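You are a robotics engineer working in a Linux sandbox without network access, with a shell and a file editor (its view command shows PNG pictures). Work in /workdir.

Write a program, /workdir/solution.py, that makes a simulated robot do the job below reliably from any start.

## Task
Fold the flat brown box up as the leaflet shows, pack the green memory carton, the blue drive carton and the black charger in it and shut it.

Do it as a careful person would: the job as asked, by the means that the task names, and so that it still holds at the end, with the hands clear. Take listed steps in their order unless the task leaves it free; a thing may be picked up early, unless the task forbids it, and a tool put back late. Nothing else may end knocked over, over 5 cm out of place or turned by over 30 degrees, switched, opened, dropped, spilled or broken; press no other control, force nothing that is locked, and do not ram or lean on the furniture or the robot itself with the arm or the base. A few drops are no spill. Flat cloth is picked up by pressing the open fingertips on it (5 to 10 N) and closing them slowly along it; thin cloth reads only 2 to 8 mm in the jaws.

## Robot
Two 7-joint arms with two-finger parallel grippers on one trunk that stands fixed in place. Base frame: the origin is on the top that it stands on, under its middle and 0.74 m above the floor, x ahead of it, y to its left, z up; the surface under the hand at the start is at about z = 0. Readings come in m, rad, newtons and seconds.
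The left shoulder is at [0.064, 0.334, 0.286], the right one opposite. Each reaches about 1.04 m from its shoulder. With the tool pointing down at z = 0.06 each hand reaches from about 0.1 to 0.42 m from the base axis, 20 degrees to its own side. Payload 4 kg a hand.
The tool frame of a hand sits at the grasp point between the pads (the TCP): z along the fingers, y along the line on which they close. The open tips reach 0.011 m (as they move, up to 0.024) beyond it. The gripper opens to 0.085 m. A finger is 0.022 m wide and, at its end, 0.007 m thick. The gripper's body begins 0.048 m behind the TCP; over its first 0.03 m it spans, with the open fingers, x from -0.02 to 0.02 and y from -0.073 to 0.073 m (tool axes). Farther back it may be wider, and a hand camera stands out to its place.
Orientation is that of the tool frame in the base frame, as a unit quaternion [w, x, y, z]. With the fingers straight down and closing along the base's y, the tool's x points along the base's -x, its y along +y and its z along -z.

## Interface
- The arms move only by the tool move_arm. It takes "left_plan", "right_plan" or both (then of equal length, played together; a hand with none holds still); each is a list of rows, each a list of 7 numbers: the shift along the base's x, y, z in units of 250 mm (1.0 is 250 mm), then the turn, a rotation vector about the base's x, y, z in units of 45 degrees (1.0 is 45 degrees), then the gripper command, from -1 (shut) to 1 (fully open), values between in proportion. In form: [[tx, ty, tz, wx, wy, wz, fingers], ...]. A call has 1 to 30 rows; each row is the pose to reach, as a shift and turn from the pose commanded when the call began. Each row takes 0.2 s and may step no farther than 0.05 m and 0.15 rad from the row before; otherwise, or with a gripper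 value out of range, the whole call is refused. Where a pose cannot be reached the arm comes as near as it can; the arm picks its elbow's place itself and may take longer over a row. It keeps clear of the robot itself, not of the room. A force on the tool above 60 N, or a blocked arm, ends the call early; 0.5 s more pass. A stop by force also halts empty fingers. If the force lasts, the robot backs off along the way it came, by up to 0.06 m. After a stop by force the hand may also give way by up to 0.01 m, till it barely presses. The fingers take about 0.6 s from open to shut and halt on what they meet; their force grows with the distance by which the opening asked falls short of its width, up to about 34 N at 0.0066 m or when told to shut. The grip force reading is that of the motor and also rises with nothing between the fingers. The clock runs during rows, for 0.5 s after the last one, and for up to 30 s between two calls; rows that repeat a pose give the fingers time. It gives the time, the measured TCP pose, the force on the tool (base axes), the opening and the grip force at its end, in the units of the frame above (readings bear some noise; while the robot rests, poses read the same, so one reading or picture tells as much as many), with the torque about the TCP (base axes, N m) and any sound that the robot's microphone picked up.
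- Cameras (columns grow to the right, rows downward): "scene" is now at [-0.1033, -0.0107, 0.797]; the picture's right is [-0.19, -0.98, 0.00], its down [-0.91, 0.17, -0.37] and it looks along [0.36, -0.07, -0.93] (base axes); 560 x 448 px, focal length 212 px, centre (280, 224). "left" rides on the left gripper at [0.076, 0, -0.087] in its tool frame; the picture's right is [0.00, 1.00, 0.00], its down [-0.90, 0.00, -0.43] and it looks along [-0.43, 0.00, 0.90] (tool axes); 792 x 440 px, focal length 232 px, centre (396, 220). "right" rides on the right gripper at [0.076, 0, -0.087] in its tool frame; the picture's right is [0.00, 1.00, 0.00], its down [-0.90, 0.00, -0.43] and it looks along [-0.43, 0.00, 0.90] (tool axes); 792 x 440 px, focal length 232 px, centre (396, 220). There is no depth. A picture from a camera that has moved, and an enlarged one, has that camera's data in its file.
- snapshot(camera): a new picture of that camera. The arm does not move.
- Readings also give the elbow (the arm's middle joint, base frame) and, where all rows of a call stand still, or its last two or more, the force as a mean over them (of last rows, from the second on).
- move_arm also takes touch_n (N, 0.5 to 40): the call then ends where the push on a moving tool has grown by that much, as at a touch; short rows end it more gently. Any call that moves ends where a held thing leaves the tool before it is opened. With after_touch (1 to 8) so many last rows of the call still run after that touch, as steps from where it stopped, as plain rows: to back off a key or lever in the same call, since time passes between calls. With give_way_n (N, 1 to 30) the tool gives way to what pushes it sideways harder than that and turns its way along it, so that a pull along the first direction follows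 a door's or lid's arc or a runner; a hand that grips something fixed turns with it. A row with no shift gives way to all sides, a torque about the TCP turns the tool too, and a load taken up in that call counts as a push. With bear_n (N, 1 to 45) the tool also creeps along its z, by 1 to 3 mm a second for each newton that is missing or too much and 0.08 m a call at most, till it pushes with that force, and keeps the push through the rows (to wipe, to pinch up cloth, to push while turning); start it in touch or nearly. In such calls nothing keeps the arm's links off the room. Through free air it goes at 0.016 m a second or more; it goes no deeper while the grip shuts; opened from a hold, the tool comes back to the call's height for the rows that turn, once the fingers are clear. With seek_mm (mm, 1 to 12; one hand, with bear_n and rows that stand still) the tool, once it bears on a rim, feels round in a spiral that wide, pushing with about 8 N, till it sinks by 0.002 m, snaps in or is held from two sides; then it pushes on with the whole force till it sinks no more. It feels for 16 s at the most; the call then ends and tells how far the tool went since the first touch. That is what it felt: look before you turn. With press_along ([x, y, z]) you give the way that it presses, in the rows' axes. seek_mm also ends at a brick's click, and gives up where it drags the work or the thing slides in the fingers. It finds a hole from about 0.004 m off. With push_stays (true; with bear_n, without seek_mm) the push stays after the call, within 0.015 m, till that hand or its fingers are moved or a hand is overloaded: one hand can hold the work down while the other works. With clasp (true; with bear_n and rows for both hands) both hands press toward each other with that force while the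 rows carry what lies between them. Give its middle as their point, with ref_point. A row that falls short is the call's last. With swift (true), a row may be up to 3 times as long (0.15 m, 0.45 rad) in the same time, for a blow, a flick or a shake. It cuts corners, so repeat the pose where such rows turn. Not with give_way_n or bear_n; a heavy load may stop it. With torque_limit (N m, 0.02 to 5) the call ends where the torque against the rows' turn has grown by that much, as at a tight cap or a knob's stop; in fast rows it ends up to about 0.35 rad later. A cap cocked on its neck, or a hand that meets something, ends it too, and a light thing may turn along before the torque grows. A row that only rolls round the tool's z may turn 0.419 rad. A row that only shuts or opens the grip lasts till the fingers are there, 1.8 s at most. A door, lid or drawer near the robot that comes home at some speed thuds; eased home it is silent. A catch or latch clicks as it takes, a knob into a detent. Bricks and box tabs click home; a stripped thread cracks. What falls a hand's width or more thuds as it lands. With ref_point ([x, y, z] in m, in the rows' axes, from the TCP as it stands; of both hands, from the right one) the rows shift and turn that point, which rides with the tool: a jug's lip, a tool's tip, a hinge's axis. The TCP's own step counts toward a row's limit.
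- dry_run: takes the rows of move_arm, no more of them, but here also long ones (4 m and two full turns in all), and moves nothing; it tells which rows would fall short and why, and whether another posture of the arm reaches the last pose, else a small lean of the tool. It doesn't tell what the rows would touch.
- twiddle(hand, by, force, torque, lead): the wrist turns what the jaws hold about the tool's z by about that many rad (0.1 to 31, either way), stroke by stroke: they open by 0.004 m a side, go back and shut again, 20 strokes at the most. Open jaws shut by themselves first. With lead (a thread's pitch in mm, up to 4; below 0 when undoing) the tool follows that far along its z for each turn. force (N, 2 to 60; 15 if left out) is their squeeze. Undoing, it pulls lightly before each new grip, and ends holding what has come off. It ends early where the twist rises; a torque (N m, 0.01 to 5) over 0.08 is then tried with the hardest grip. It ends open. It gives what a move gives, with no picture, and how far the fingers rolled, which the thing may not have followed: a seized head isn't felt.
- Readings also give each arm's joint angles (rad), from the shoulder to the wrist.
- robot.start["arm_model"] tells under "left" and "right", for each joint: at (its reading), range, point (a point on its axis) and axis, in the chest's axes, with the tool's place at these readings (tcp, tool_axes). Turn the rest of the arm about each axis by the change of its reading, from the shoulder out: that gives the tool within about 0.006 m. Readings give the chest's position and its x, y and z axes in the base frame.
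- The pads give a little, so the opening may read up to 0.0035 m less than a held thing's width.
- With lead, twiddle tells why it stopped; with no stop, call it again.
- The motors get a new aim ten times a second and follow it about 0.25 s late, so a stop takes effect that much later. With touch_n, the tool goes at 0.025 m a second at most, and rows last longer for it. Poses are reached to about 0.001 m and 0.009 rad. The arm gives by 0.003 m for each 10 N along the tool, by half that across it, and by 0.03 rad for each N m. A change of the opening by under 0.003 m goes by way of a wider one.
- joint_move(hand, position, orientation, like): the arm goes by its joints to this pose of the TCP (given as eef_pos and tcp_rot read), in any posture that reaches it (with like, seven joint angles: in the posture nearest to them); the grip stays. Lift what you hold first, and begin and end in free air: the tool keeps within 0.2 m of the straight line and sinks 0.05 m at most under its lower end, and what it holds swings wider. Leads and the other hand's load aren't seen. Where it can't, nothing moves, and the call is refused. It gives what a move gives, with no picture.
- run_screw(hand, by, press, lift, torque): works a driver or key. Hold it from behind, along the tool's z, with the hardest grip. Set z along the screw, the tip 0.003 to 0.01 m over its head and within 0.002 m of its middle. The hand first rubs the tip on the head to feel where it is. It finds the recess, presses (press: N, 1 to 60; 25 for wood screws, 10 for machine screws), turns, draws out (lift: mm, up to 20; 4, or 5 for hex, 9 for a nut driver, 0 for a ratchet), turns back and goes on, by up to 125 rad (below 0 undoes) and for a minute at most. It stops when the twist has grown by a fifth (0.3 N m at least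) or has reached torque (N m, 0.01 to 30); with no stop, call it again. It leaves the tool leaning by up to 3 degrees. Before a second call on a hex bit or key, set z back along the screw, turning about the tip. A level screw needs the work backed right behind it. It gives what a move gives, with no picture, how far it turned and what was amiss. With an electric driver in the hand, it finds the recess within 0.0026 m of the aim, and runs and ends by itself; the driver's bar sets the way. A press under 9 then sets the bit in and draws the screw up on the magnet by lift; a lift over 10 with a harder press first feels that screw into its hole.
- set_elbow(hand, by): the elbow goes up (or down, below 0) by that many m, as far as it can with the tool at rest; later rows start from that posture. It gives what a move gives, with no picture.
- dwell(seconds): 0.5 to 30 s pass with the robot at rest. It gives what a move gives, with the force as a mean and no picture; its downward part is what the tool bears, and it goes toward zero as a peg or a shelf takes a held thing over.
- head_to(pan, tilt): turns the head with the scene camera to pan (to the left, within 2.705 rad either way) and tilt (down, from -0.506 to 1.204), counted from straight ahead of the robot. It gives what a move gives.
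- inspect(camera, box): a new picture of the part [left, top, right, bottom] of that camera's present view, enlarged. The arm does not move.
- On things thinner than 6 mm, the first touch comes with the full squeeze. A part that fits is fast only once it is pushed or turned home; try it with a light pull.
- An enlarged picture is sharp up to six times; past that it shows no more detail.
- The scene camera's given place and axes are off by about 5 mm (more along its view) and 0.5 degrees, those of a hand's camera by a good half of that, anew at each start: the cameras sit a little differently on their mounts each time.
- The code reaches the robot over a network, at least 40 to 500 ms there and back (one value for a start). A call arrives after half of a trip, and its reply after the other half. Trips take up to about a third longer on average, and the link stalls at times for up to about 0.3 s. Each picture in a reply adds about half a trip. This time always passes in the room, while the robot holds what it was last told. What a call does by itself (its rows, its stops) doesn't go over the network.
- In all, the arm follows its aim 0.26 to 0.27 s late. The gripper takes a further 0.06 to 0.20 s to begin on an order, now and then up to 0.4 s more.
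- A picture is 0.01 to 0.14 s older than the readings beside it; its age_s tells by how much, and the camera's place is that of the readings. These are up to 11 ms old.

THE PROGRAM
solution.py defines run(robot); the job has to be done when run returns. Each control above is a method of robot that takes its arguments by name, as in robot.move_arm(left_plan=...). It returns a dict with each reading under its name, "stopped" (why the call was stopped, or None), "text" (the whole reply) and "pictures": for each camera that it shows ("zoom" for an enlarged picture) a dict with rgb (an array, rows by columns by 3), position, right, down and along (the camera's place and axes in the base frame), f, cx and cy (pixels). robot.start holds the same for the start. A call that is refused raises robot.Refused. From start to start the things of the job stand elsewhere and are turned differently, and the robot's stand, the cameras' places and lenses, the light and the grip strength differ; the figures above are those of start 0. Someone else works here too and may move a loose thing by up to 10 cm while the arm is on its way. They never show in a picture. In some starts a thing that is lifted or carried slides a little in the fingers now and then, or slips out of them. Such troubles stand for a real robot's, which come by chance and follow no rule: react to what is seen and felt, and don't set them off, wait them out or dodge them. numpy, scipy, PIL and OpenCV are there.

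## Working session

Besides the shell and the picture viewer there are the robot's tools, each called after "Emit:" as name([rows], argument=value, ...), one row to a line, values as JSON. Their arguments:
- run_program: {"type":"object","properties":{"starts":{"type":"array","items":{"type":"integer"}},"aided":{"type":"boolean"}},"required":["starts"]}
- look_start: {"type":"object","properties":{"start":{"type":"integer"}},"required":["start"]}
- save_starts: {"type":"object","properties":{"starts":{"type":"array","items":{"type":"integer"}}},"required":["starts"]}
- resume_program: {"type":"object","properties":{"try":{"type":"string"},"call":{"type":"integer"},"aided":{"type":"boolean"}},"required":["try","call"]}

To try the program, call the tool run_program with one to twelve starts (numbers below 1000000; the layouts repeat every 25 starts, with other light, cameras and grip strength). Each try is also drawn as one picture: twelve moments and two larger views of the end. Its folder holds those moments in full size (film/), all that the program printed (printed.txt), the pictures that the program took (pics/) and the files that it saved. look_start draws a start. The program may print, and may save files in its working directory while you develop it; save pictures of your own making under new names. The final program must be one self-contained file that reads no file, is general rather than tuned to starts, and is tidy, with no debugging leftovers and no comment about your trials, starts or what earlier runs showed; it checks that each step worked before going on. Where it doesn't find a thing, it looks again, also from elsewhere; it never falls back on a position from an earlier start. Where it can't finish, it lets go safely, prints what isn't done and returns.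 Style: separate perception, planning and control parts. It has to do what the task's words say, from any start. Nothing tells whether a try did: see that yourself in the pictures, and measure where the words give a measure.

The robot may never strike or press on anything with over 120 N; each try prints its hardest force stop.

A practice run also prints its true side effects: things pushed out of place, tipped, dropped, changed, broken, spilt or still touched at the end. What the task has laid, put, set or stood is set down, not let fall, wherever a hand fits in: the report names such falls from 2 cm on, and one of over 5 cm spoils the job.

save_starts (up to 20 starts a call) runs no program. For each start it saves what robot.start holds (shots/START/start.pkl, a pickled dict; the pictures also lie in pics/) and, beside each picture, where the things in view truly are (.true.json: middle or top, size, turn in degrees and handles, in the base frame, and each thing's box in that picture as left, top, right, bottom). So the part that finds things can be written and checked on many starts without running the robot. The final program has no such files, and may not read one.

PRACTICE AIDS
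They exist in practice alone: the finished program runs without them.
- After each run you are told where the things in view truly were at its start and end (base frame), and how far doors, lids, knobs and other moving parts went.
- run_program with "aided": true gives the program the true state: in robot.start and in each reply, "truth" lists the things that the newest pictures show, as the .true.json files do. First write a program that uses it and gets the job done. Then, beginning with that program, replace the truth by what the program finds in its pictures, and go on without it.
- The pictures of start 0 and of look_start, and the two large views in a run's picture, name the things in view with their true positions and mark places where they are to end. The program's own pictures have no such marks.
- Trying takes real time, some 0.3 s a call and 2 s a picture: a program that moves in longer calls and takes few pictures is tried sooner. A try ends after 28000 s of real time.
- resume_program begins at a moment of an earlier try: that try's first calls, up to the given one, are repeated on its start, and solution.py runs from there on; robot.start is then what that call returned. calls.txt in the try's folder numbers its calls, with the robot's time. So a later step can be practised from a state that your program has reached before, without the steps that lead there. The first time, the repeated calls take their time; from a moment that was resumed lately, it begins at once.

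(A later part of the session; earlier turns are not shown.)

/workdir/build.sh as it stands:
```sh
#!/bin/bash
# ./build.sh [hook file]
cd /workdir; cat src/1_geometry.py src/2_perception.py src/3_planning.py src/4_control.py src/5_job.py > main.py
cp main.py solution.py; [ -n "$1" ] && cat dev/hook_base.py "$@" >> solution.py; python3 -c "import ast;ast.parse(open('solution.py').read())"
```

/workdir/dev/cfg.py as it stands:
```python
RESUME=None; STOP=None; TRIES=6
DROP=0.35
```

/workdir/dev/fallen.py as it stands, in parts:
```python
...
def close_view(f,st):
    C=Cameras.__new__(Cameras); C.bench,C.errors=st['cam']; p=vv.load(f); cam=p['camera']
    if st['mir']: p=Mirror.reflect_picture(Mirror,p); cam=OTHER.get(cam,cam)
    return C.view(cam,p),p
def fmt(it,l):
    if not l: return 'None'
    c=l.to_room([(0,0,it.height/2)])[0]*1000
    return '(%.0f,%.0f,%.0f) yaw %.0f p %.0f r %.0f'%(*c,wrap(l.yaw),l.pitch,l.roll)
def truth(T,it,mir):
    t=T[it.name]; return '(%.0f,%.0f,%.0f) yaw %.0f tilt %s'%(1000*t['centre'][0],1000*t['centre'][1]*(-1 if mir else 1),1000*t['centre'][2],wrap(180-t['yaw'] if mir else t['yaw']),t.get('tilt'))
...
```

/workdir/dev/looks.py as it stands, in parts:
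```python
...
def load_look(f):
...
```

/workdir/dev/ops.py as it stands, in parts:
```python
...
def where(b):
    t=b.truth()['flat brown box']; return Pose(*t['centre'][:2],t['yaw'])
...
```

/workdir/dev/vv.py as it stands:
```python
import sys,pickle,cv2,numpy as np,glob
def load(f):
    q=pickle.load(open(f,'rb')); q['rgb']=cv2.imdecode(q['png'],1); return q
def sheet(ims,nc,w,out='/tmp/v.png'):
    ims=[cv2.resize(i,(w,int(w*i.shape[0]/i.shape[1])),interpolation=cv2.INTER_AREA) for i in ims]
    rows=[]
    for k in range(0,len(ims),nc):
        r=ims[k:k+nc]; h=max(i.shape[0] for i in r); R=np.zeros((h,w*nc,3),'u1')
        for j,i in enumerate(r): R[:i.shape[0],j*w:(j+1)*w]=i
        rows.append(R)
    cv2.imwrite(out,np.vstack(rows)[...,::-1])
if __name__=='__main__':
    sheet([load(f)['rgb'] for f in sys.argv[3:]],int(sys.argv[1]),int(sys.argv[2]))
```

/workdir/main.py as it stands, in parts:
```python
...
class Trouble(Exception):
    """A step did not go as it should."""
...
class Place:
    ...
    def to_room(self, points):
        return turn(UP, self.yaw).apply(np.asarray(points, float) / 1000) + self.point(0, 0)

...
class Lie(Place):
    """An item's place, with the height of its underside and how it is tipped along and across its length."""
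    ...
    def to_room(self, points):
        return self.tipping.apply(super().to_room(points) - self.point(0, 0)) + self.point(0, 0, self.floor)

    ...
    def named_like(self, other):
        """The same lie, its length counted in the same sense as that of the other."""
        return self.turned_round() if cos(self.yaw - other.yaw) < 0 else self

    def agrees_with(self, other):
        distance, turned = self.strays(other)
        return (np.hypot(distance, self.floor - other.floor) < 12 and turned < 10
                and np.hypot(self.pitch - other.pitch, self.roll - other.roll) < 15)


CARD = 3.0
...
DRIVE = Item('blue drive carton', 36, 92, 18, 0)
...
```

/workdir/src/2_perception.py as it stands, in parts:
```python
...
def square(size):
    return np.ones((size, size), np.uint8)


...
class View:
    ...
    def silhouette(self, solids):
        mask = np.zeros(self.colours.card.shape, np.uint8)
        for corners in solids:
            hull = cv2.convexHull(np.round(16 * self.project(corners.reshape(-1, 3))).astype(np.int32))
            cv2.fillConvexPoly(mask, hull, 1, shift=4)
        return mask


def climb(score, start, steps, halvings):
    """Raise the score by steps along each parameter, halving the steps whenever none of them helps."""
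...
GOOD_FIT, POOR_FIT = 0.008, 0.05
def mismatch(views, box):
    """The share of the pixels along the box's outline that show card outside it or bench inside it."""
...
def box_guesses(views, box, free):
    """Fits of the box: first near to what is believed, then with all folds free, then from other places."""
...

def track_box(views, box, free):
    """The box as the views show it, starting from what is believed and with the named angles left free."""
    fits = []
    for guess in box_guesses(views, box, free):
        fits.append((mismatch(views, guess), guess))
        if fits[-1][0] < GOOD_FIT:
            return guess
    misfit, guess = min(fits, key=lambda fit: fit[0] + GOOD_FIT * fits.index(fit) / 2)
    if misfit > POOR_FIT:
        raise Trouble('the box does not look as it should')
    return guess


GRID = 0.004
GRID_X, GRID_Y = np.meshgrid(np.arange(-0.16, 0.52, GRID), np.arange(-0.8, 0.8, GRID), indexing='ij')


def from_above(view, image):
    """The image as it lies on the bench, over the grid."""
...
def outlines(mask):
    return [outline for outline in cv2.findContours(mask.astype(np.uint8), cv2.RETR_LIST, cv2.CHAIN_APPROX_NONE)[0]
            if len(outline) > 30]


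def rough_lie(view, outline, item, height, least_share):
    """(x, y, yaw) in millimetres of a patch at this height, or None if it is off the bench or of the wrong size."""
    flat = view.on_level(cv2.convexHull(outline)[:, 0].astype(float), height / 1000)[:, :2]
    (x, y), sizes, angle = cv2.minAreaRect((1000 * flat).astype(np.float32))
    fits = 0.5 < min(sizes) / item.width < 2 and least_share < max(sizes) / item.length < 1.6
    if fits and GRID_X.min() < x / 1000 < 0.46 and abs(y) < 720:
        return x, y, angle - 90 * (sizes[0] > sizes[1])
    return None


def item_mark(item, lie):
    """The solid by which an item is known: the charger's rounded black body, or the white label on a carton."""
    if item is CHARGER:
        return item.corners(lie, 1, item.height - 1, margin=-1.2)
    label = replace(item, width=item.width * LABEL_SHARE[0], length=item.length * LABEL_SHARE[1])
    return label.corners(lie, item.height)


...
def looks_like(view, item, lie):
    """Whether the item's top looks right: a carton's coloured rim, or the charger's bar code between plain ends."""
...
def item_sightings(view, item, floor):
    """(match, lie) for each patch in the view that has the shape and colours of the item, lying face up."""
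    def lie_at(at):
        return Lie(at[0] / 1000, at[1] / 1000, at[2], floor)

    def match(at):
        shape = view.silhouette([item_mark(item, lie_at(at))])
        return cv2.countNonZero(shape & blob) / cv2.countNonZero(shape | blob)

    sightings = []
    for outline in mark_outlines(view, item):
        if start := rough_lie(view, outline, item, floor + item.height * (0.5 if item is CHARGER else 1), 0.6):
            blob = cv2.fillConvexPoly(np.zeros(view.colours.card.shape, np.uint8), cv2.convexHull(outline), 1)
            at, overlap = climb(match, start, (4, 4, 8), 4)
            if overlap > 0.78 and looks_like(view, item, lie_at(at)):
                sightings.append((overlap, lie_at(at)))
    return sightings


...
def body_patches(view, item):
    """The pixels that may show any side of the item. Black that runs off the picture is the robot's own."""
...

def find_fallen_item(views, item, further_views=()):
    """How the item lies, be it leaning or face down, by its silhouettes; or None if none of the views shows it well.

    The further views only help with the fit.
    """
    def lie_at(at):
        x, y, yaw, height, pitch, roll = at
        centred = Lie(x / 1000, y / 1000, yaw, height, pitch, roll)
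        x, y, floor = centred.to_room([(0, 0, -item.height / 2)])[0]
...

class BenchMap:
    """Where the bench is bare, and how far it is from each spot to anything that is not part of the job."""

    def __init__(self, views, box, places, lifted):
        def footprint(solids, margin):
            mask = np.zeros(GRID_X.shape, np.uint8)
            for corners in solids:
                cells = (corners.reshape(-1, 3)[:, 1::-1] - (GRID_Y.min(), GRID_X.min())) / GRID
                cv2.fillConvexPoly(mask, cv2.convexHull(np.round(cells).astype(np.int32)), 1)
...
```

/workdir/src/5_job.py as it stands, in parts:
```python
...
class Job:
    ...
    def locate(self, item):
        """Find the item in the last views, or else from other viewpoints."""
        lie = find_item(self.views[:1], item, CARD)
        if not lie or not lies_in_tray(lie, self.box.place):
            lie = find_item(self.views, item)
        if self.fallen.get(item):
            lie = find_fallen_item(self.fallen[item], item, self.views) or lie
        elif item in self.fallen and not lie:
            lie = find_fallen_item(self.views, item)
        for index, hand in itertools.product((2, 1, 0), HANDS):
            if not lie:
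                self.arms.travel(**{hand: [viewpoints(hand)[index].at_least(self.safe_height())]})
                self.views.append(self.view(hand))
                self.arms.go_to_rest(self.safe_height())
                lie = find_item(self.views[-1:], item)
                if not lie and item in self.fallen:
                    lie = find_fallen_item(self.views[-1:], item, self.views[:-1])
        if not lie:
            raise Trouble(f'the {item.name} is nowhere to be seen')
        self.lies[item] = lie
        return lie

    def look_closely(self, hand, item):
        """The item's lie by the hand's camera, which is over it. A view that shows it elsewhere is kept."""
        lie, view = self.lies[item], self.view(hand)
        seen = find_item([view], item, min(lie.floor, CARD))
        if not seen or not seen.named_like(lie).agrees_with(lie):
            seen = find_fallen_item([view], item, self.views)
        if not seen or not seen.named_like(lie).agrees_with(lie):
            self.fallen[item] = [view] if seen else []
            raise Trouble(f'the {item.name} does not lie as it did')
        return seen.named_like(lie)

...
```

```bash
cd /workdir; sed -n 331,660p src/5_job.py
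```

```text
        arms.lift(hand, 0.06)
        self.box = replace(self.box, place=goal)

    def is_at(self, station, slack=12):
        distance, turned = self.box.place.strays(station)
        return distance < slack and turned < slack / 2

    def bring_box(self, station, slack=12):
        """Bring the part-folded box to the station, by a wall that already stands."""
        for _ in range(3):
            if self.is_at(station, slack):
                return
            self.clear_the_way()
            self.slide_box(station)
            self.look(*[name for name in SIDES if self.box.angle(name) > 45 and not self.latched])
        raise Trouble('the box did not follow the hand')

    def bring_blank(self):
        for _ in range(4):
            self.clear_the_way()
            station = SIDES_STATION if sin(self.box.place.yaw) > 0 else TURNING_STATION
            if self.is_at(station):
                return
            self.slide_blank(station)
        raise Trouble('the blank did not follow the hands')

    # ---- folding

    def hold(self, hand, pose, force, slack=5):
        self.arms.press(hand, pose, force, self.safe_height())
        self.confirm_box(OTHER[hand], slack=slack)

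    def wedge(self, hand, pusher, length, force, angle=0.0):
        """Push the fingers against the free edge of a panel; returns the radius at which they push with the force."""
        arms, low = self.arms, max((length - 10) * sin(angle) - 4, -2.2)
        arms.come_over(hand, pusher.at(length + 8, low + 7), self.safe_height())
        arms.move(hand, pusher.at(length + 8, low), step=0.003)
        radius = length - 5.5
        while radius > length - 17:
            arms.move(hand, pusher.at(radius * cos(angle), low), step=0.003)
            load = arms.steady_force(hand)
            push = load @ pusher.out - 0.25 * max(load[2], 0)
            radius -= min(4, (force - push) / ARM_STIFFNESS)
            if push > 0.7 * force:
                return radius
        if angle < 5:
            raise Trouble('the fingers did not meet the edge of the card')
        return length - 10

    def fold_panel(self, hand, pusher, name, length, force, top, seconds):
        """Swing a panel that lies on the bench up and past upright, and hold it there so that the crease sets."""
        arms, start = self.arms, max(self.box.angle(name), 0.0)
        radius = self.wedge(hand, pusher, length, force, start)
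        near = min(radius, length - 8)

        def arc(angle):
            return pusher.behind(angle, np.interp(angle, (55, 90), (radius, near)))

        rising = [pusher.wedging(angle, radius) for angle in (2, 4, 7, 10, 14, 18, 22, 26, 30, 35, 40, 45, 50, 55)
                  if angle > start]
        arms.move(hand, *rising, *map(arc, np.linspace(max(start, 60), top, 16)))
        arms.wait(seconds)
        arms.move(hand, *map(arc, np.linspace(top, 50, 9)))
        arms.lift(hand, 0.06)
        arms.lift(OTHER[hand], 0.06)
        self.box = self.box.folded({name: top - 60})
        self.look(name)

    def fold_side(self, side):
        name = side_name(side, 'side')
        self.fresh_look(name)
        if side < 0:
            self.bring_box(SIDES_STATION)
        else:
            self.bring_blank()
        if self.box.angle(name) < 74:
            hand, pusher, hold = plan_side_fold(self.box.place, side)
            self.hold(OTHER[hand], hold, 35)
            self.fold_panel(hand, pusher, name, SIDE_LENGTH, force=15, top=140, seconds=10)
        self.require(name, 70)

    def fold_ear(self, side, end):
        arms, name, top = self.arms, ear_name(side, end), 150
        self.fresh_look(name)
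        self.require(side_name(side, 'side'), 55)
        self.bring_box(SIDES_STATION, slack=20)
        hand, at, hold = plan_ear_fold(self.box, side, end, top)
        self.hold(OTHER[hand], hold, 20)
        arms.come_over(hand, at(-35), self.safe_height())
        arms.move(hand, *map(at, np.linspace(-28, top, 20)))
        arms.wait(5)
        arms.move(hand, *map(at, np.linspace(top, 55, 10)))
        arms.lift(hand, 0.07)
        arms.lift(OTHER[hand], 0.07)
        self.box = self.box.folded({name: 85})
        self.look(name, side_name(side, 'side'))
        self.require(name, 45)

    def hold_base(self):
        place = self.box.place
        rot = attitude(place.axis(0, 1), (place.axis(1, 0), 8), (place.axis(0, 1), 28))
        self.hold('left', tips_on(place.point(5, 28, CARD), rot), 35)

    def raise_front(self):
        """Curl the tip of the front up, scoop it into the jaws and lift it about the front crease."""
        arms = self.arms
        self.fresh_look(*FRONT)
        self.bring_box(FRONT_STATION)
        if self.box.angle('front wall') > 35:
            return
        place = self.box.place
        self.hold_base()
        pusher = Pusher(place.point(0, -115.3), place.axis(0, -1), FRONT_LEAN)
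        radius = self.wedge('right', pusher, 46.2, 9.5, min(sum(map(self.box.angle, FRONT)), 20))
        arms.move('right', *(pusher.wedging(angle, radius + angle / 22) for angle in np.linspace(3, 60, 20)))
        arms.wait(2)
        arms.move('right', pusher.at(58, 38), pusher.at(58, 70), step=0.01)

        def jaws(wall, tilt, gap, back=0.0):
            y, z = -WALL_CREASE - 48.8 * cos(wall), CARD / 2 + 48.8 * sin(wall)
            return front_jaws(place, y - 24.5 * sin(tilt) - back, z + 24.5 * cos(tilt), tilt, gap)

        arms.travel(right=[jaws(0, 38, 0.044, back=42).raised(0.06)])
        arms.move('right', jaws(0, 38, 0.044, back=42), step=0.015)
        if arms.move('right', jaws(0, 38, 0.044), step=0.005, touch_n=8):
            raise Trouble('the edge of the card did not go into the jaws')
        arms.grip('right', 0.0)
        arms.move('right', *(jaws(wall, 38 * (1 - wall / 85), 0.0) for wall in np.linspace(0, 97, 22)))
        arms.wait(6)
        arms.move('right', *(jaws(wall, min(90 - wall, 25), 0.0) for wall in np.linspace(95, 55, 8)))
        arms.grip('right', 0.03)
        arms.move('right', arms.aim['right'].backed(0.05))
        arms.lift('left', 0.06)
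        self.box = self.box.folded({'front wall': 52, 'wall top': 10, 'inner wall': 10})
        self.look(*FRONT)
        self.require('front wall', 35)

    def bend_inner_wall(self):
        """Push the top of the raised front inward and down over the ears.

        While the crease is stiff, the ears may hold the fingers up; it is then bent once more.
        """
        arms, place = self.arms, self.box.place

        def fingers(*points):
            return [front_jaws(place, y - 6.5 * cos(22), z - 6.5 * sin(22), 22, 0.0) for y, z in points]

        bend = fingers((-60, 76), (-45, 73), (-40, 66), (-42, 58), (-44, 52), (-45, 46))
        for _ in range(2):
            arms.come_over('right', *fingers((-145, 66)), self.safe_height())
            arms.move('right', *fingers((-90, 72)), step=0.01)
            arms.move('right', *bend, step=0.004)
            arms.wait(4)
            held_up = arms.measured('right').pos[2] - bend[-1].pos[2]
            arms.move('right', *fingers((-52, 62), (-75, 85), (-110, 100), (-140, 100)), step=0.012)
            if held_up < 0.0085:
                return

    def roll_inner_wall(self):
        """One pad stands the front wall up while the other rolls the inner wall down."""
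        arms, place, gap = self.arms, self.box.place, 0.04
        arms.come_over('right', outer_pad(place, -140, 29, 48, gap), self.safe_height())
        walls = [(-WALL_CREASE - 36 * cos(wall) - 1.5 * sin(wall), 1.5 + 36 * sin(wall) - 1.5 * cos(wall), 48)
                 for wall in (55, 75, 91)]
        roll = [(-110, 29, 48), *walls] + [(-67, z, tilt) for z, tilt in
                                           ((36, 30), (36, 15), (36, 5), (27, 5), (20, 3), (14, 0), (8, 0))]
        arms.move('right', *(outer_pad(place, *way, gap) for way in roll), step=0.005, swing=4)
        self.box = self.box.folded(dict.fromkeys(FRONT + SIDES + [ear_name(side, -1) for side in (-1, 1)], 90))

    def squeeze_front(self):
        """Squeeze the two walls together. Pulling up and rocking lets the tabs slide over the base to their slots;
        pushing down then dips them in, so that they stay when the fingers open."""
        arms, place = self.arms, self.box.place

        def squeezing(z, gap, tilt=0):
            return outer_pad(place, -67, z, tilt, gap).opened(0.0)

        for z, gap in ((8, 0.03), (13, 0.03), (13, 0.022), (16, 0.022)):
            arms.move('right', outer_pad(place, -67, z, 0, gap), step=0.006)
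        if arms.gap('right') > 0.04:
            raise Trouble('the inner wall has slipped up between the fingers')
        arms.move('right', outer_pad(place, -67, 16, 0, 0.014), step=0.006)
        for z, gap in ((18, 0.014), (20, 0.01), (22, 0.01)):
            arms.move('right', squeezing(z, gap), step=0.006)
        for _ in range(5):
            if arms.gap('right') > 0.0099:
                arms.move('right', *(squeezing(22, 0.01, tilt) for tilt in (-7, 5, 0)), swing=3)
        if arms.gap('right') > 0.012:
            raise Trouble('the inner wall did not come up against the front wall')
        for z in range(16, 0, -2):
            if arms.force('right')[2] < 16:
                arms.move('right', squeezing(z, 0.01), step=0.003)
        arms.wait(2)
        arms.grip('right', 0.03)
        arms.lift('right', 0.06)

    def press_wall_top(self):
        arms, place = self.arms, self.box.place
        arms.come_over('right', front_jaws(place, RIM_MIDDLE, 66, 0, 0.0), 0.08)
        for z in np.arange(50, 31, -2):
            if arms.force('right')[2] < 31:
                arms.move('right', front_jaws(place, RIM_MIDDLE, z, 0, 0.0), step=0.003)
        arms.lift('right', 0.04)

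    def latch_front(self):
        self.raise_front()
        self.hold_base()
        if self.box.angle('front wall') < 82:
            self.bend_inner_wall()
            self.roll_inner_wall()
        else:
            self.arms.come_over('right', outer_pad(self.box.place, -75, 12, 0, 0.036), self.safe_height())
        self.squeeze_front()
        self.press_wall_top()
        self.arms.lift('left', 0.06)
        self.look('front wall')
        if self.arms.sounds.count('click') < 2:
            raise Trouble('the tabs did not click home')
        self.require('front wall', 84)
        self.latched = True

    def hold_lid(self, hand, spot, rot, force):
        """Press the lid to the bench; once the back wall is creased, that tips the tray up."""
        self.box = replace(self.box, tipped=True)
        self.hold(hand, tips_on(self.box.place.point(*spot, CARD), rot), force, slack=14)

    def pinch_tray(self, tipped_by):
        arms, jaws = self.arms, tray_pinch(self.box.place, tipped_by, 0.04)
        arms.come_over('right', jaws.backed(0.06), self.safe_height())
        arms.move('right', jaws, step=0.015)
        arms.grip('right', 0.0)

    def release_tray(self):
        self.arms.grip('right', 0.04)
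        self.arms.move('right', self.arms.aim['right'].backed(0.055))

    def fold_back_wall(self):
        """With the lid held down, roll the tray up about the back crease. It stays tipped, the lid on the bench."""
        arms = self.arms
        self.fresh_look('back wall')
        if self.box.tipped and self.box.angle('back wall') > 30:
            return
        if self.box.angle('back wall') < 10:
            self.bring_box(LID_STATION)
        place, tipped_by = self.box.place, self.box.angle('back wall')
        self.hold_lid('left', (-75, 212), attitude(place.axis(0, 1)), 25)
        self.pinch_tray(tipped_by)
        arms.move('right', *(tray_pinch(place, angle, 0.0) for angle in np.linspace(tipped_by, 96, 15)))
        arms.wait(8)
        arms.move('right', *(tray_pinch(place, angle, 0.0) for angle in np.linspace(90, 50, 7)))
        self.release_tray()
        arms.lift('left', 0.06)
        self.box = self.box.folded({'back wall': 43})
        self.look('back wall')
        if not self.box.tipped:
            raise Trouble('the tray has fallen back')
        self.require('back wall', 28)

    def fold_lid_part(self, name):
        self.fresh_look(name)
        place = self.box.place
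        right, back = place.axis(1, 0), place.axis(0, 1)
        hand, pusher, spot, rot = {
            WINGS[1]: ('right', Pusher(place.point(WING_CREASE, 186), right), (-40, 200), attitude(-back, (back, 10))),
            WINGS[0]: ('left', Pusher(place.point(-WING_CREASE, 195), -right, camera=-1), (50, 185),
                       attitude(right, (right, 20), (back, -12))),
            'lid flap': ('left', Pusher(place.point(0, FLAP_CREASE), back, -12), (20, 150),
                         attitude(right, (right, 12), (back, -10)))}[name]
        length, force, top, least, most = ((FLAP_LENGTH, 15, 117, 45, 80) if name == 'lid flap'
                                           else (WING_LENGTH, 13, 158, 82, 110))
        if self.box.angle(name) < least:
            self.hold_lid(OTHER[hand], spot, rot, 35)
            self.fold_panel(hand, pusher, name, length, force, top, seconds=6)
        self.require(name, least, most)

    def stand_tray(self):
        self.fresh_look('back wall')
        if self.box.tipped:
            tipped_by = self.box.angle('back wall')
            self.pinch_tray(tipped_by)
            self.arms.move('right', *(tray_pinch(self.box.place, angle, 0.0) for angle in np.linspace(tipped_by, 0, 9)))
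            self.release_tray()
            self.box = replace(self.box, tipped=False)
            self.look('back wall', 'lid')
        if self.box.tipped:
            raise Trouble('the tray has tipped up again')

    def shut_lid(self):
        """The left hand swings the lid over; the right holds the rim, then steers the flap in behind it."""
        arms = self.arms
        self.fresh_look('back wall', 'lid')
        self.bring_box(LID_STATION, slack=30)
        place, wall, lid = self.box.place, self.box.angle('back wall'), self.box.angle('lid')
        right, back = place.axis(1, 0), place.axis(0, 1)
        guide, upright = Pusher(place.point(5, 0), -back, 12), max(lid, 33)
        if lid < 25:
            self.hold('right', tips_on(place.point(10, -68, RIM_HEIGHT), attitude(right, (right, 17), (back, -25))), 15)
        arms.come_over('left', behind_lid(place, wall, lid).shifted(0.025 * back), self.safe_height())
        arms.move('left', behind_lid(place, wall, lid), step=0.008)
        arms.move('left', *(behind_lid(place, angle, lid) for angle in np.linspace(wall, 90, 14)),
                  *(behind_lid(place, 90, angle) for angle in np.linspace(lid, upright, 8)))
        if lid < 25:
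            arms.move('right', arms.aim['right'].raised(0.02), arms.aim['right'].raised(0.02).shifted(-0.06 * back))
            arms.take_bearings('right')
        arms.travel(right=[guide.at(125, 90, 12), guide.at(105, 54, 12)])
        arms.move('left', *(behind_lid(place, 90, angle) for angle in np.linspace(upright, max(upright, 50), 4)))
        arms.move('left', *(behind_lid(place, 90, angle, 62) for angle in np.linspace(max(upright, 50), 75, 11)), step=0.005)
        for out, angle in ((80, 75), (74, 75), (68, 74), (62, 73), (57, 73), (53, 73), (53, 76), (53, 80), (53, 84)):
            arms.play({'right': straight_path(arms.aim['right'], [guide.at(out, 54, 12)], 0.003, 8),
                       'left': [behind_lid(place, 90, angle, 62)]})
        arms.move('right', guide.at(80, 58, 12), guide.at(120, 100, 12), step=0.01)
        arms.move('left', *(behind_lid(place, 90, angle, 62) for angle in (88, 92, 96)), step=0.002)
        arms.wait(8)
        arms.move('left', arms.aim['left'].raised(0.02), step=0.004)
        self.box = self.box.folded({'back wall': 90, 'lid': 90, 'lid flap': 87})
        self.look('back wall', 'lid')
        self.require('back wall', 84)
        self.require('lid', 84)


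def run(robot):
    Job(robot).run()
```

```bash
cd /workdir; cat dev/fallen.py; cat dev/hook_base.py; cat dev/hook_job.py; cat /tmp/mc0.txt | tail -9
```

```text
import sys; sys.path.insert(0,'/workdir/dev')
from looks import *
def close_view(f,st):
    C=Cameras.__new__(Cameras); C.bench,C.errors=st['cam']; p=vv.load(f); cam=p['camera']
    if st['mir']: p=Mirror.reflect_picture(Mirror,p); cam=OTHER.get(cam,cam)
    return C.view(cam,p),p
def fmt(it,l):
    if not l: return 'None'
    c=l.to_room([(0,0,it.height/2)])[0]*1000
    return '(%.0f,%.0f,%.0f) yaw %.0f p %.0f r %.0f'%(*c,wrap(l.yaw),l.pitch,l.roll)
def truth(T,it,mir):
    t=T[it.name]; return '(%.0f,%.0f,%.0f) yaw %.0f tilt %s'%(1000*t['centre'][0],1000*t['centre'][1]*(-1 if mir else 1),1000*t['centre'][2],wrap(180-t['yaw'] if mir else t['yaw']),t.get('tilt'))
if __name__=='__main__':
  for r,it in (('066_start100',DRIVE),('066_start133',DRIVE),('066_start143',DRIVE),('066_start107',DRIVE)):
    fs=sorted(glob.glob('runs/%s/v/*.look'%r))[-2:]
    for f in fs:
        V,P,b,free,tb,T,st=load_look(f); n=int(f[-9:-5])
        g=[x for x in sorted(glob.glob('runs/%s/v/*.pkl'%r)) if int(x[-8:-4])>n][0]; cv_,p=close_view(g,st)
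        print(r,n,'truth',truth(T,it,st['mir']))
        print('   flat0',fmt(it,find_item(V[:1],it,CARD)),'| flat',fmt(it,find_item(V,it)),'| fallen',fmt(it,find_fallen_item(V,it)))
        print('   close flat',fmt(it,find_item([cv_],it,0)),'| close fallen',fmt(it,find_fallen_item([cv_],it,V)))


# ---------------- dev hooks
import pickle, os, time, sys
np.set_printoptions(precision=3,suppress=True,linewidth=200)
class Watchdog(BaseException): pass
class Spy:
    def __init__(s,robot):
        s._r=robot; s.t0=time.time(); s.start=robot.start; s.Refused=robot.Refused; s.n=0; s.T={}; s.k=0; s.old={}; s.step=''
        s.note(robot.start)
    def note(s,r):
        if 'left_eef_pos' in r: s.last=r
        for t in r.get('truth',[]) or []: s.T[t['name'].replace('flat brown box ','')]=t
    def __getattr__(s,name):
        def f(**kw):
            s.n+=1
            if s.n>1800 or s.last['time_s']>2100 or time.time()-s.t0>2700: raise Watchdog()
            r=getattr(s._r,name)(**kw); s.note(r)
            if 'left_eef_pos' in r:
                fr=sys._getframe(1); names=[]
                while fr:
                    if isinstance(fr.f_locals.get('self'),Job): names.append('%s:%d'%(fr.f_code.co_name,fr.f_lineno))
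                    fr=fr.f_back
                hs=[h for h in HANDS if h+'_plan' in kw] or HANDS; t=s.T.get('flat brown box',{})
                open('log.txt','a').write('%d %s %s '%(s.n,name[:4],names[0] if names else '')+' '.join('%s%s F%s g%.1f'%(h[0],np.round(1000*np.array(r[h+'_eef_pos'])).astype(int).tolist(),np.round(r[h+'_ft_force']).astype(int).tolist(),1000*r[h+'_finger_gap']) for h in hs).replace(', ',',')+' %s %s'%((r['stopped'] or '')[:70],r.get('heard') or '')+' | %s %s '%(t.get('centre','')[:2],t.get('yaw'))+' '.join('%s=%.0f'%(''.join(w[0] for w in n.split()),v['now']) for n,v in s.T.items() if 'now' in v and n in PANELS and abs(v['now']-s.old.get(n,0))>1.5 and not(s.step[:4]=='roll' and n in FRONT))+s.tab(r,hs)+'\n')
                s.old.update({n:v['now'] for n,v in s.T.items() if 'now' in v and abs(v['now']-s.old.get(n,0))>1.5})
            if name in('snapshot','inspect'):
                p=list(r['pictures'].values())[0]; q={k:v for k,v in p.items() if k!='rgb'}
                q['png']=cv2.imencode('.png',p['rgb'])[1]; q['camera']=kw['camera']; q['truth']=dict(s.T); q['step']=s.step; q['call']=s.n
                q['hands']={h:(s.last[h+'_eef_pos'],s.last[h+'_tcp_rot'],s.last[h+'_finger_gap']) for h in HANDS}
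                os.makedirs('v',exist_ok=True); pickle.dump(q,open('v/%04d.pkl'%s.n,'wb'))
            return r
        return f
    def tab(s,r,hs):
        if s.step[:4]!='roll' or 'wall top' not in s.T: return ''
        fw,wt,iw=[s.T[k]['now'] for k in FRONT]
        return ' <%.1f %.1f %.1f tab %.1f,%.1f> ff%.0f'%(fw,wt,iw,-66.4-45.3*cos(fw)-7.1*cos(fw+wt)-46.2*cos(fw+wt+iw),1.5+45.3*sin(fw)+7.1*sin(fw+wt)+46.2*sin(fw+wt+iw),max(r[h+'_finger_force'] for h in hs))
    def tag(s,state,free):
        pickle.dump((state,free,dict(s.T)),open('v/%04d.look'%s.n,'wb'))

RESUME=None
STOP=None
ABS=False
DROP=0
exec(open('/workdir/dev/cfg.py').read())
def truth_box(spy,mir):
    T=spy.T; t=T.get('flat brown box')
    if not t: return None,{}
    pl=Place(t['centre'][0],-t['centre'][1] if mir else t['centre'][1],180-t['yaw'] if mir else t['yaw'])
    sw=lambda n: n.replace('left','#').replace('right','left').replace('#','right') if mir else n
    return pl,{sw(n):v['now'] for n,v in T.items() if 'now' in v and sw(n) in PANELS},t.get('tilt',0)
def ab(n): return ''.join(w[0] for w in n.split())
def report(j,spy,free=()):
    mir=isinstance(j.arms.robot,Mirror); r=truth_box(spy,mir); b=j.box
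    o='  #%d look (%.0f,%.0f,%.1f)'%(spy.n,b.place.x*1000,b.place.y*1000,b.place.yaw)
    if r[0]:
        if not b.tipped: o+=' err %.1f,%.1f,%.1f'%(1000*(b.place.x-r[0].x),1000*(b.place.y-r[0].y),wrap(b.place.yaw-r[0].yaw))
        o+=''.join(' %s %.0f/%.0f'%(ab(n),b.angle(n),r[1].get(n,np.nan)) for n in PANELS if n in free or abs(b.angle(n)-r[1].get(n,b.angle(n)))>9)
        if r[2]: o+=' tilt %s'%r[2]
    else: o+=''.join(' %s %.0f'%(ab(n),b.angle(n)) for n in free)
    open('looks.txt','a').write(o+'\n'); open('log.txt','a').write(o+'\n')
def dump_state(j):
    b=j.box; c=j.cameras
    d={k:v for k,v in vars(j).items() if k not in('arms','box','cameras','views','lies','looked_after','parked','packed','fallen','failed_grasps')}
    return dict(mir=isinstance(j.arms.robot,Mirror),sounds=j.arms.sounds,gaps={h:j.arms.aim[h].gap for h in HANDS},rest=d,
      box=b and (b.place.x,b.place.y,b.place.yaw,b.angles,b.tipped),cam=c and (c.bench,c.errors),
      places={i.name:(p.x,p.y,p.yaw) for i,p in j.lies.items()})
def load_state(j,spy,s):
    if s['mir']: j.arms=Arms(Mirror(spy,spy.start))
    j.arms.sounds=s['sounds']; vars(j).update(s['rest'])
    for h in HANDS: j.arms.aim[h]=j.arms.aim[h].opened(s['gaps'][h])
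    if s['box']: j.box=Box(Place(*s['box'][:3]),*s['box'][3:])
    if s['cam']: j.cameras=Cameras.__new__(Cameras); j.cameras.bench,j.cameras.errors=s['cam']
    j.lies={i:Lie(*s['places'][i.name]) for i in ITEMS if i.name in s['places']}
def run(robot):
    import traceback
    spy=Spy(robot); j=Job(spy); first=0
    if RESUME:
        s=pickle.load(open('/workdir/runs/%s/state/%02d.pkl'%RESUME,'rb')); load_state(j,spy,s); first=RESUME[1]; spy.n=s['n']; spy.T=s['T']
    look=Job.look
    def spy_look(self,*free,**kw):
        r=look(self,*free,**kw); report(self,spy,free); spy.tag(dump_state(self),free); return r
    Job.look=spy_look
    rest=Arms.go_to_rest
    def abs_rest(self,height):
        away=[h for h in HANDS if np.linalg.norm(self.aim[h].pos-rest_pose(h).pos)>0.005]; rest(self,height)
        for h in away:
            pose=rest_pose(h); x,y,z,w=pose.rot.as_quat().tolist()
            self.call('joint_move',hand=h,position=pose.pos.tolist(),orientation=[w,x,y,z],like=list(map(float,self.reading[h+'_joint angles']))); self.take_bearings(h)
    if ABS: Arms.go_to_rest=abs_rest
    sd=Job.set_down; dropped=set(); rng=np.random.default_rng(int(1e6*abs(spy.start['left_eef_pos'][1]))+int(1e6*abs(spy.start['right_eef_pos'][0])))
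    def drop(self,hand,pose,height):
        if DROP and spy.step[:4]=='pack' and spy.step not in dropped and rng.random()<DROP:
            dropped.add(spy.step); a=self.arms; h=pose.opened(0.0); top=a.aim[hand].at_least(pose.pos[2]+height)
            path=travel_path(hand,a.aim[hand],a.reading[hand+'_joint angles'][6],[top,h.raised(height)])
            near=[k for k,q in enumerate(path) if np.linalg.norm(q.pos[:2]-pose.pos[:2])<(0.27 if height>0.1 else 0.12)]
            k=rng.choice(near); a.play({hand:path[:k+1]}); at=np.round(self.box.place.to_own(a.aim[hand].pos)); a.grip(hand,pose.gap+0.012); a.wait(1.5); self.overview()
            t=spy.T[spy.step[9:]]; c=np.array(t['centre'])*(1,-1 if isinstance(a.robot,Mirror) else 1,1)
            print('DROP',spy.step[9:14],at,'->',np.round(self.box.place.to_own(c)),t['yaw'],t.get('tilt'),'#%d'%spy.n)
            raise Trouble('forced')
        return sd(self,hand,pose,height)
    Job.set_down=drop
    os.makedirs('state',exist_ok=True); t0=time.time()
    steps=j.steps()
    for k,(title,step,args) in enumerate(steps):
        if k<first: continue
        j.arms.wait(0.5)
        pickle.dump({**dump_state(j),'n':spy.n,'T':spy.T},open('state/%02d.pkl'%k,'wb'))
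        spy.step=title; 
        for f in('looks.txt','log.txt'): open(f,'a').write('[%d] #%d t%.0f r%.0f %s\n'%(k,spy.n,spy.last['time_s'],time.time()-t0,title))
        if STOP is not None and k>=STOP: return
        try:
            if not j.attempt(title,step,args,*([TRIES] if TRIES else [])): print('FAILED at',k); return
        except BaseException: print(traceback.format_exc()[-900:]); return
        if k==1: report(j,spy)
    print('DONE t%.0f r%.0f'%(spy.last['time_s'],time.time()-t0),{ab(n):v['now'] for n,v in spy.T.items() if n in('lid','back wall','lid flap','inner wall')})
9 0  gre:r-32>30,-38 blu:r24>31,-45 bla:l12>24,-2 bla:r0>30,-52 r-4/-0 r0/0 r0/0
10 0  gre:r4>30,-38 blu:r-28>30,-45 bla:l24>25,-5 bla:r0>33,-52 r4/0 r-4/-0 r0/0
11 0  blu:r-4>30,-38 gre:r-28>29,-45 bla:l20>17,-4 bla:r16>39,-45 r0/-0 r-4/-0 r12/-0
12 0  gre:r8>30,-38 blu:r-24>35,-45 bla:l0>27,-2 bla:r0>33,-52 r4/0 r0/-0 r0/0
13 0  gre:r16>30,-38 blu:r-24>31,-45 bla:l-28>20,4 bla:r0>31,-52 r4/0 r0/-0 r0/0
14 0  gre:r4>30,-38 blu:r24>30,-45 bla:l28>26,-4 bla:r0>33,-52 r4/0 r4/0 r0/0
15 0  gre:r-8>30,-38 blu:r-24>30,-45 bla:l32>23,-5 bla:r0>33,-52 r-4/-0 r-4/-0 r0/0
16 0  gre:r32>30,-38 blu:r32>35,-45 bla:l-20>27,-4 bla:r0>33,-52 r4/0 r0/0 r0/0
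17 0  gre:r-40>30,-38 blu:r12>30,-45 bla:l20>23,-2 bla:r0>30,-52 r-4/-0 r0/0 r0/0
```

```bash
cd /workdir; time python3 dev/fallen.py; cat dev/looks.py; cat dev/mc.py
```

```text
066_start100 429 truth (258,-145,36) yaw -168 tilt 33
   flat0 (268,-145,12) yaw 26 p 0 r 0 | flat (269,-144,9) yaw 26 p 0 r 0 | fallen (259,-144,36) yaw 9 p -28 r 6
   close flat None | close fallen None
066_start100 437 truth (258,-145,36) yaw -168 tilt 33
   flat0 (268,-145,12) yaw 26 p 0 r 0 | flat (269,-145,9) yaw 26 p 0 r 0 | fallen (258,-145,35) yaw 9 p -29 r 2
   close flat None | close fallen None
066_start133 446 truth (266,-165,45) yaw 171 tilt 48
   flat0 (281,-162,12) yaw 10 p 0 r 0 | flat (283,-163,9) yaw 10 p 0 r 0 | fallen (267,-162,45) yaw -20 p -43 r -12
   close flat None | close fallen (266,-162,46) yaw -18 p -42 r -16
066_start133 454 truth (266,-165,45) yaw 171 tilt 48
   flat0 (281,-162,12) yaw 10 p 0 r 0 | flat (283,-163,9) yaw 10 p 0 r 0 | fallen (266,-163,45) yaw -20 p -43 r -16
   close flat None | close fallen None
066_start143 484 truth (261,-216,36) yaw 179 tilt 39
   flat0 None | flat (243,-213,9) yaw 26 p 0 r 0 | fallen (261,-211,39) yaw -2 p 36 r 0
   close flat None | close fallen None
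066_start143 492 truth (261,-216,36) yaw 179 tilt 39
   flat0 None | flat (242,-211,9) yaw 26 p 0 r 0 | fallen (260,-208,43) yaw 176 p -33 r 0
   close flat None | close fallen None
066_start107 573 truth (266,-208,40) yaw -180 tilt 46
   flat0 None | flat (247,-204,9) yaw 32 p 0 r 0 | fallen (267,-204,41) yaw 0 p 44 r 2
   close flat None | close fallen None
066_start107 581 truth (266,-208,40) yaw -180 tilt 46
   flat0 None | flat (247,-205,9) yaw 28 p 0 r 0 | fallen (267,-202,43) yaw -0 p 43 r 0
   close flat None | close fallen None
import sys; sys.path.insert(0,'/workdir'); sys.path.insert(0,'/workdir/dev')
from main import *
import vv,glob,pickle,os,time
def load_look(f):
    st,free,T=pickle.load(open(f,'rb')); n=int(os.path.basename(f)[:4]); d=os.path.dirname(f)
    C=Cameras.__new__(Cameras); C.bench,C.errors=st['cam']; V=[]; P=[]
    for k in (n-2,n-1,n):
        p=vv.load('%s/%04d.pkl'%(d,k)); cam=p['camera']
        if st['mir']: p=Mirror.reflect_picture(Mirror,p); cam=OTHER.get(cam,cam)
        V.append(C.view(cam,p)); P.append(p)
    mir=st['mir']; t=T.get('flat brown box'); tb=None
    if t:
        sw=lambda n: n.replace('left','#').replace('right','left').replace('#','right') if mir else n
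        tb=Box(Place(t['centre'][0],-t['centre'][1] if mir else t['centre'][1],180-t['yaw'] if mir else t['yaw']),{sw(n):v['now'] for n,v in T.items() if 'now' in v and sw(n) in PANELS})
    return V,P,Box(Place(*st['box'][:3]),*st['box'][3:]),free,tb,T,st
def draw(V,P,box):
    out=[]
    for v,p in zip(V,P):
        im=np.ascontiguousarray((255*(p['rgb']/255)**.7).astype('u1'))
        for s in box.slabs().values(): cv2.polylines(im,[np.round(v.project(s[1])*16).astype('i4')],True,(255,0,255),1,cv2.LINE_AA,4)
        out.append(im)
    return out
if __name__=='__main__':
    ims=[]
    for f in sys.argv[1:]:
        V,P,b,*_=load_look(f); ims+=draw(V,P,b)
    vv.sheet(ims,3,600)
import sys; sys.path.insert(0,'/workdir/dev')
from layouts import *
from multiprocessing import Pool
def trial(a):
    s,k=a; V,P,b,lies,walls,T,mir=layout(s); rng=np.random.default_rng(1000*s+k); first=dict(lies); moved=''
    for v in V:
        m=v.silhouette([i.corners(l,0,i.height,margin=4) for i,l in lies.items()])>0
        v.colours.bench[m&~v.colours.card]=True
    if k:
        for _ in range(200):
            it=list(lies)[rng.integers(len(lies))]; l=lies[it]; d=rng.uniform(0.03,0.1)*heading(rng.uniform(0,360))
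            n=Lie(l.x+d[0],l.y+d[1],l.yaw+rng.uniform(-25,25))
            bm=BenchMap(V,b,first,it)
            if bm.is_bare(n,it.width/2+3,it.length/2+3) and clearance(item_balls(it,n),ROBOT_BALLS)>0.005: lies[it]=n; moved='%s %.3f %.3f %.0f'%(it.name[:3],n.x,n.y,n.yaw); break
    j=Job.__new__(Job); j.views=V; j.box=b; j.walls=walls; j.lies=lies; j.failed_grasps=[]; o=[]; j.parked=set(); j.packed=set(ITEMS)-set(lies); j.latched=False
    j.fresh_look=lambda:None; j.locate=lambda i:lies[i]
    def transfer(g,goal):
        lies[g.item]=goal; o.append('%s:%s%d>%.0f,%.0f'%(g.item.name[:3],g.hand[0],g.lean,100*goal.x,100*goal.y))
    j.transfer=transfer
    try:
        j.clear_the_way()
        j.box=Box(LID_STATION,{**{n:90 for n in PANELS if n!='base'},'back wall':40,'lid':0,'lid flap':57})
        for it in list(lies):
            was=lies[it]; x,y,_=LID_STATION.point(it.slot,SLOT_Y)
            g,goal=j.plan_move(it,Lie(x,y,0,CARD)); lies[it]=goal; o.append('%s%d/%.0f'%(g.hand[0],g.lean,split_attitude(g.pose(was,0).rot)[0]))
    except Trouble as t: o.append('FAIL %s'%t)
    return s,k,moved,o
if __name__=='__main__':
    a,n=int(sys.argv[1]),int(sys.argv[2]); t0=time.time()
    with Pool(int(sys.argv[3])) as p:
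        for s,k,m,o in p.imap(trial,[(s,k) for k in range(a,n) for s in range(25)]):
            if k==0 or 'FAIL' in o[-1]: print(s,k,m,' '.join(o),flush=True)
    print('end',time.time()-t0)
real	0m33.274s
user	0m32.715s
sys	0m0.104s
```

```bash
cd /workdir; cat > /tmp/a.py <<'E'
import sys; sys.path.insert(0,'/workdir/dev')
from fallen import *
ims=[]
for r,it in (('066_start100',DRIVE),('066_start133',DRIVE),('066_start143',DRIVE),('066_start107',DRIVE)):
    f=sorted(glob.glob('runs/%s/v/*.look'%r))[-2]
    V,P,b,free,tb,T,st=load_look(f); n=int(f[-9:-5])
    g=[x for x in sorted(glob.glob('runs/%s/v/*.pkl'%r)) if int(x[-8:-4])>n][0]; v,p=close_view(g,st)
    im=np.ascontiguousarray((255*(p['rgb']/255)**.7).astype('u1'))
    cv2.drawContours(im,outlines(body_patches(v,it)),-1,(255,0,255),1)
    ims.append(im)
    for o in outlines(body_patches(v,it)): print(r,len(o),rough_lie(v,o,it,25,0.5),rough_lie(v,o,it,45,0.5))
vv.sheet(ims,2,700)
E
python3 /tmp/a.py
```

```text
066_start100 608 None None
066_start100 433 None (260.91558837890625, -156.3555908203125, 17.598674774169922)
066_start133 353 (262.4966735839844, -187.908935546875, -10.101898193359375) (263.1361389160156, -173.8635711669922, -10.101905822753906)
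066_start143 1002 None None
066_start143 449 None None
066_start107 80 (-74.32406616210938, 44.54936218261719, 68.34468078613281) (-11.788330078125, -12.720634460449219, 68.34468078613281)
066_start107 389 None None
```

View /tmp/v.png

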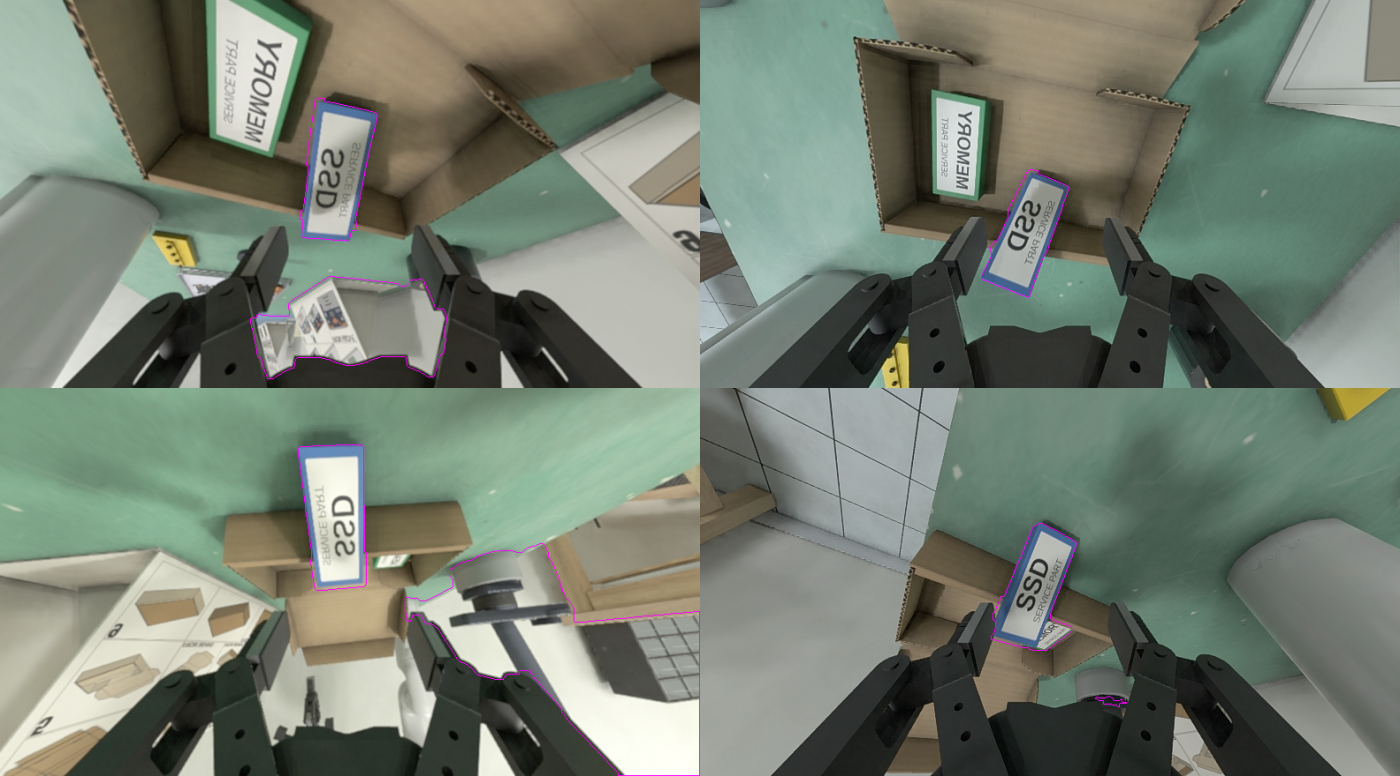

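```bash
cd /workdir; mkdir -p dev/src_066b; cp src/* dev/src_066b/; python3 - <<'E'
import re
p='src/2_perception.py'; s=open(p).read()
old=s[s.index("def find_fallen_item"):s.index("class BenchMap")]
new='''def find_fallen_item(views, item, further_views=(), near=None):
    """How the item lies, be it leaning or face down, by its silhouettes; or None if none of the views shows it well.

    The further views only help with the fit, and so does a lie that it is believed to be near.
    """
    def lie_at(at):
        x, y, yaw, height, pitch, roll = at
        centred = Lie(x / 1000, y / 1000, yaw, height, pitch, roll)
        x, y, floor = centred.to_room([(0, 0, -item.height / 2)])[0]
        return replace(centred, x=x, y=y, floor=1000 * floor)

    def score(at):
        corners = item.corners(lie_at(at), 0, item.height, margin=-0.8)
        covered = [cv2.sumElems(vote * view.silhouette([corners]))[0] for view, vote in zip(all_views, votes)]
        sunk = max(-1000 * corners[:, 2].min(), 0)
        return weights @ covered - 0.03 * sunk - np.abs(at[4:]) @ (0.002, 0.004)

    def match(view, lie, outline):
        shape = view.silhouette([item.corners(lie, 0, item.height)])
        return overlap(shape, cv2.drawContours(np.zeros_like(shape), [outline], -1, 1, -1))

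    def starts_for(view, outline):
        if near and match(view, near, outline) > 0.3:
            x, y, z = 1000 * near.to_room([(0, 0, item.height / 2)])[0]
            yield x, y, near.yaw, z, near.pitch, near.roll
        if rough := rough_lie(view, outline, item, 25, 0.5):
            yield from ((*rough, height, pitch, 0) for height, pitch in ((12, 0), (35, -35), (35, 35), (55, 0)))

    all_views = [*views, *further_views]
    patches = [body_patches(view, item) for view in all_views]
    votes = [np.where(patch, 1, -0.4 * view.colours.card - view.colours.bench).astype(np.float32)
             for view, patch in zip(all_views, patches)]
    fits = []
    for witness, patch in zip(views, patches):
        for outline in outlines(patch):
            if not (starts := list(starts_for(witness, outline))):
                continue
            pixel_sizes = [np.linalg.norm(1000 * view.origin - (*starts[0][:2], 25)) / view.focal for view in all_views]
            weights = np.square(pixel_sizes) / (item.width * item.length)
            at, top = max((climb(score, at, (8, 8, 12, 8, 16, 16), 3) for at in starts), key=lambda fit: fit[1])
            if top > 1 and match(witness, lie_at(at), outline) > 0.58:
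                fits.append((top, lie_at(at)))
    if not fits:
        return None
    lie = max(fits, key=lambda fit: fit[0])[1]
    if max(abs(lie.pitch), abs(lie.roll), lie.floor) < 10:
        return Lie(lie.x, lie.y, lie.yaw, float(np.clip(lie.floor, 0, CARD)))
    return lie


'''
s=s.replace(old,new)
s=s.replace('''def rough_lie(view''','''def overlap(mask, other):
    return cv2.countNonZero(mask & other) / max(cv2.countNonZero(mask | other), 1)


def rough_lie(view''')
s=s.replace('''        shape = view.silhouette([item_mark(item, lie_at(at))])
        return cv2.countNonZero(shape & blob) / cv2.countNonZero(shape | blob)
''','''        return overlap(view.silhouette([item_mark(item, lie_at(at))]), blob)
''')
s=s.replace('''            at, overlap = climb(match, start, (4, 4, 8), 4)
            if overlap > 0.78 and looks_like(view, item, lie_at(at)):
                sightings.append((overlap, lie_at(at)))''','''            at, top = climb(match, start, (4, 4, 8), 4)
            if top > 0.78 and looks_like(view, item, lie_at(at)):
                sightings.append((top, lie_at(at)))''')
old=s[s.index("def track_box"):s.index("GRID = 0.004")]
new='''def track_box(views, box, free):
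    """The box as the views show it, starting from what is believed and with the named angles left free.

    If no guess fits well, the best one is taken; the wilder it is, the better it has to fit.
    """
    fits = []
    for rank, guess in enumerate(box_guesses(views, box, free)):
        misfit = mismatch(views, guess)
        if misfit < GOOD_FIT:
            return guess
        fits.append((misfit + rank * GOOD_FIT / 2, misfit, guess))
    _, misfit, guess = min(fits, key=lambda fit: fit[0])
    if misfit > POOR_FIT:
        raise Trouble('the box does not look as it should')
    return guess


'''
s=s.replace(old,new)
open(p,'w').write(s)

p='src/5_job.py'; s=open(p).read()
s=s.replace('''        if self.fallen.get(item):
            lie = find_fallen_item(self.fallen[item], item, self.views) or lie
        elif item in self.fallen and not lie:
            lie = find_fallen_item(self.views, item)
''','''        if item in self.fallen:
            lie = find_fallen_item(self.views + self.fallen[item], item) or lie
''')
s=s.replace('''            seen = find_fallen_item([view], item, self.views)
        if not seen or''','''            seen = find_fallen_item([view], item, self.views, near=lie)
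        if not seen or''')
open(p,'w').write(s)
E
./build.sh; cat > /tmp/a.py <<'E'
import sys; sys.path.insert(0,'/workdir/dev')
from fallen import *
for r,it in (('066_start100',DRIVE),('066_start133',DRIVE),('066_start143',DRIVE),('066_start107',DRIVE)):
    f=sorted(glob.glob('runs/%s/v/*.look'%r))[-2]
    V,P,b,free,tb,T,st=load_look(f); n=int(f[-9:-5])
    g=[x for x in sorted(glob.glob('runs/%s/v/*.pkl'%r)) if int(x[-8:-4])>n][0]; v,p=close_view(g,st)
    t0=time.time(); l=find_fallen_item(V,it); t1=time.time(); c=find_fallen_item([v],it,V,near=l); t2=time.time(); a=find_fallen_item(V+[v],it)
    print(r,'truth',truth(T,it,st['mir']),'\n  ',fmt(it,l),'|',fmt(it,c),c and c.named_like(l).agrees_with(l),'|',fmt(it,a),'%.1f %.1f'%(t1-t0,t2-t1))
E
python3 /tmp/a.py; tail -8 /tmp/mc0.txt
```

```text
066_start100 truth (258,-145,36) yaw -168 tilt 33 
   (259,-144,36) yaw 9 p -28 r 6 | (259,-144,36) yaw 9 p -28 r 6 True | (258,-144,35) yaw 12 p -32 r 6 1.3 0.2
066_start133 truth (266,-165,45) yaw 171 tilt 48 
   (267,-162,45) yaw -20 p -43 r -12 | (266,-162,46) yaw -18 p -43 r -12 True | (266,-162,46) yaw -18 p -42 r -16 2.8 1.7
066_start143 truth (261,-216,36) yaw 179 tilt 39 
   (261,-211,39) yaw -2 p 36 r 0 | (261,-212,37) yaw 1 p 38 r 0 True | (261,-213,36) yaw -0 p 39 r 0 2.7 0.2
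066_start107 truth (266,-208,40) yaw -180 tilt 46 
   (267,-204,41) yaw 0 p 44 r 2 | (267,-205,41) yaw 2 p 44 r 2 True | (266,-206,40) yaw 2 p 44 r -2 3.2 2.1
18 0  blu:r-24>31,-38 gre:r-44>20,2 gre:r0>30,-45 bla:l28>20,2 bla:r0>34,-53 r0/0 r-4/-0 r0/0
19 0  blu:r-20>30,-38 gre:r36>30,-45 bla:l24>19,-0 bla:r0>30,-53 r0/0 r-4/-0 r0/0
20 0  blu:r0>35,-38 bla:l32>19,-3 bla:r0>30,-53 r-4/-36 r0/0 r0/0
21 0  gre:r-16>30,-38 blu:r-40>30,-45 bla:l8>23,-3 bla:r0>33,-52 r-4/-0 r-4/-0 r0/0
22 0  gre:r-12>30,-38 blu:r-32>30,-45 bla:l-28>24,-4 bla:r0>33,-52 r-4/-0 r-4/-0 r0/0
23 0  gre:r-4>30,-38 blu:r40>30,-45 bla:l-28>25,-7 bla:r0>33,-52 r-4/-0 r4/0 r0/0
24 0  gre:r20>30,-38 blu:r20>31,-45 bla:l28>25,-6 bla:r0>30,-52 r4/0 r0/0 r0/0
end 399.1962585449219
```

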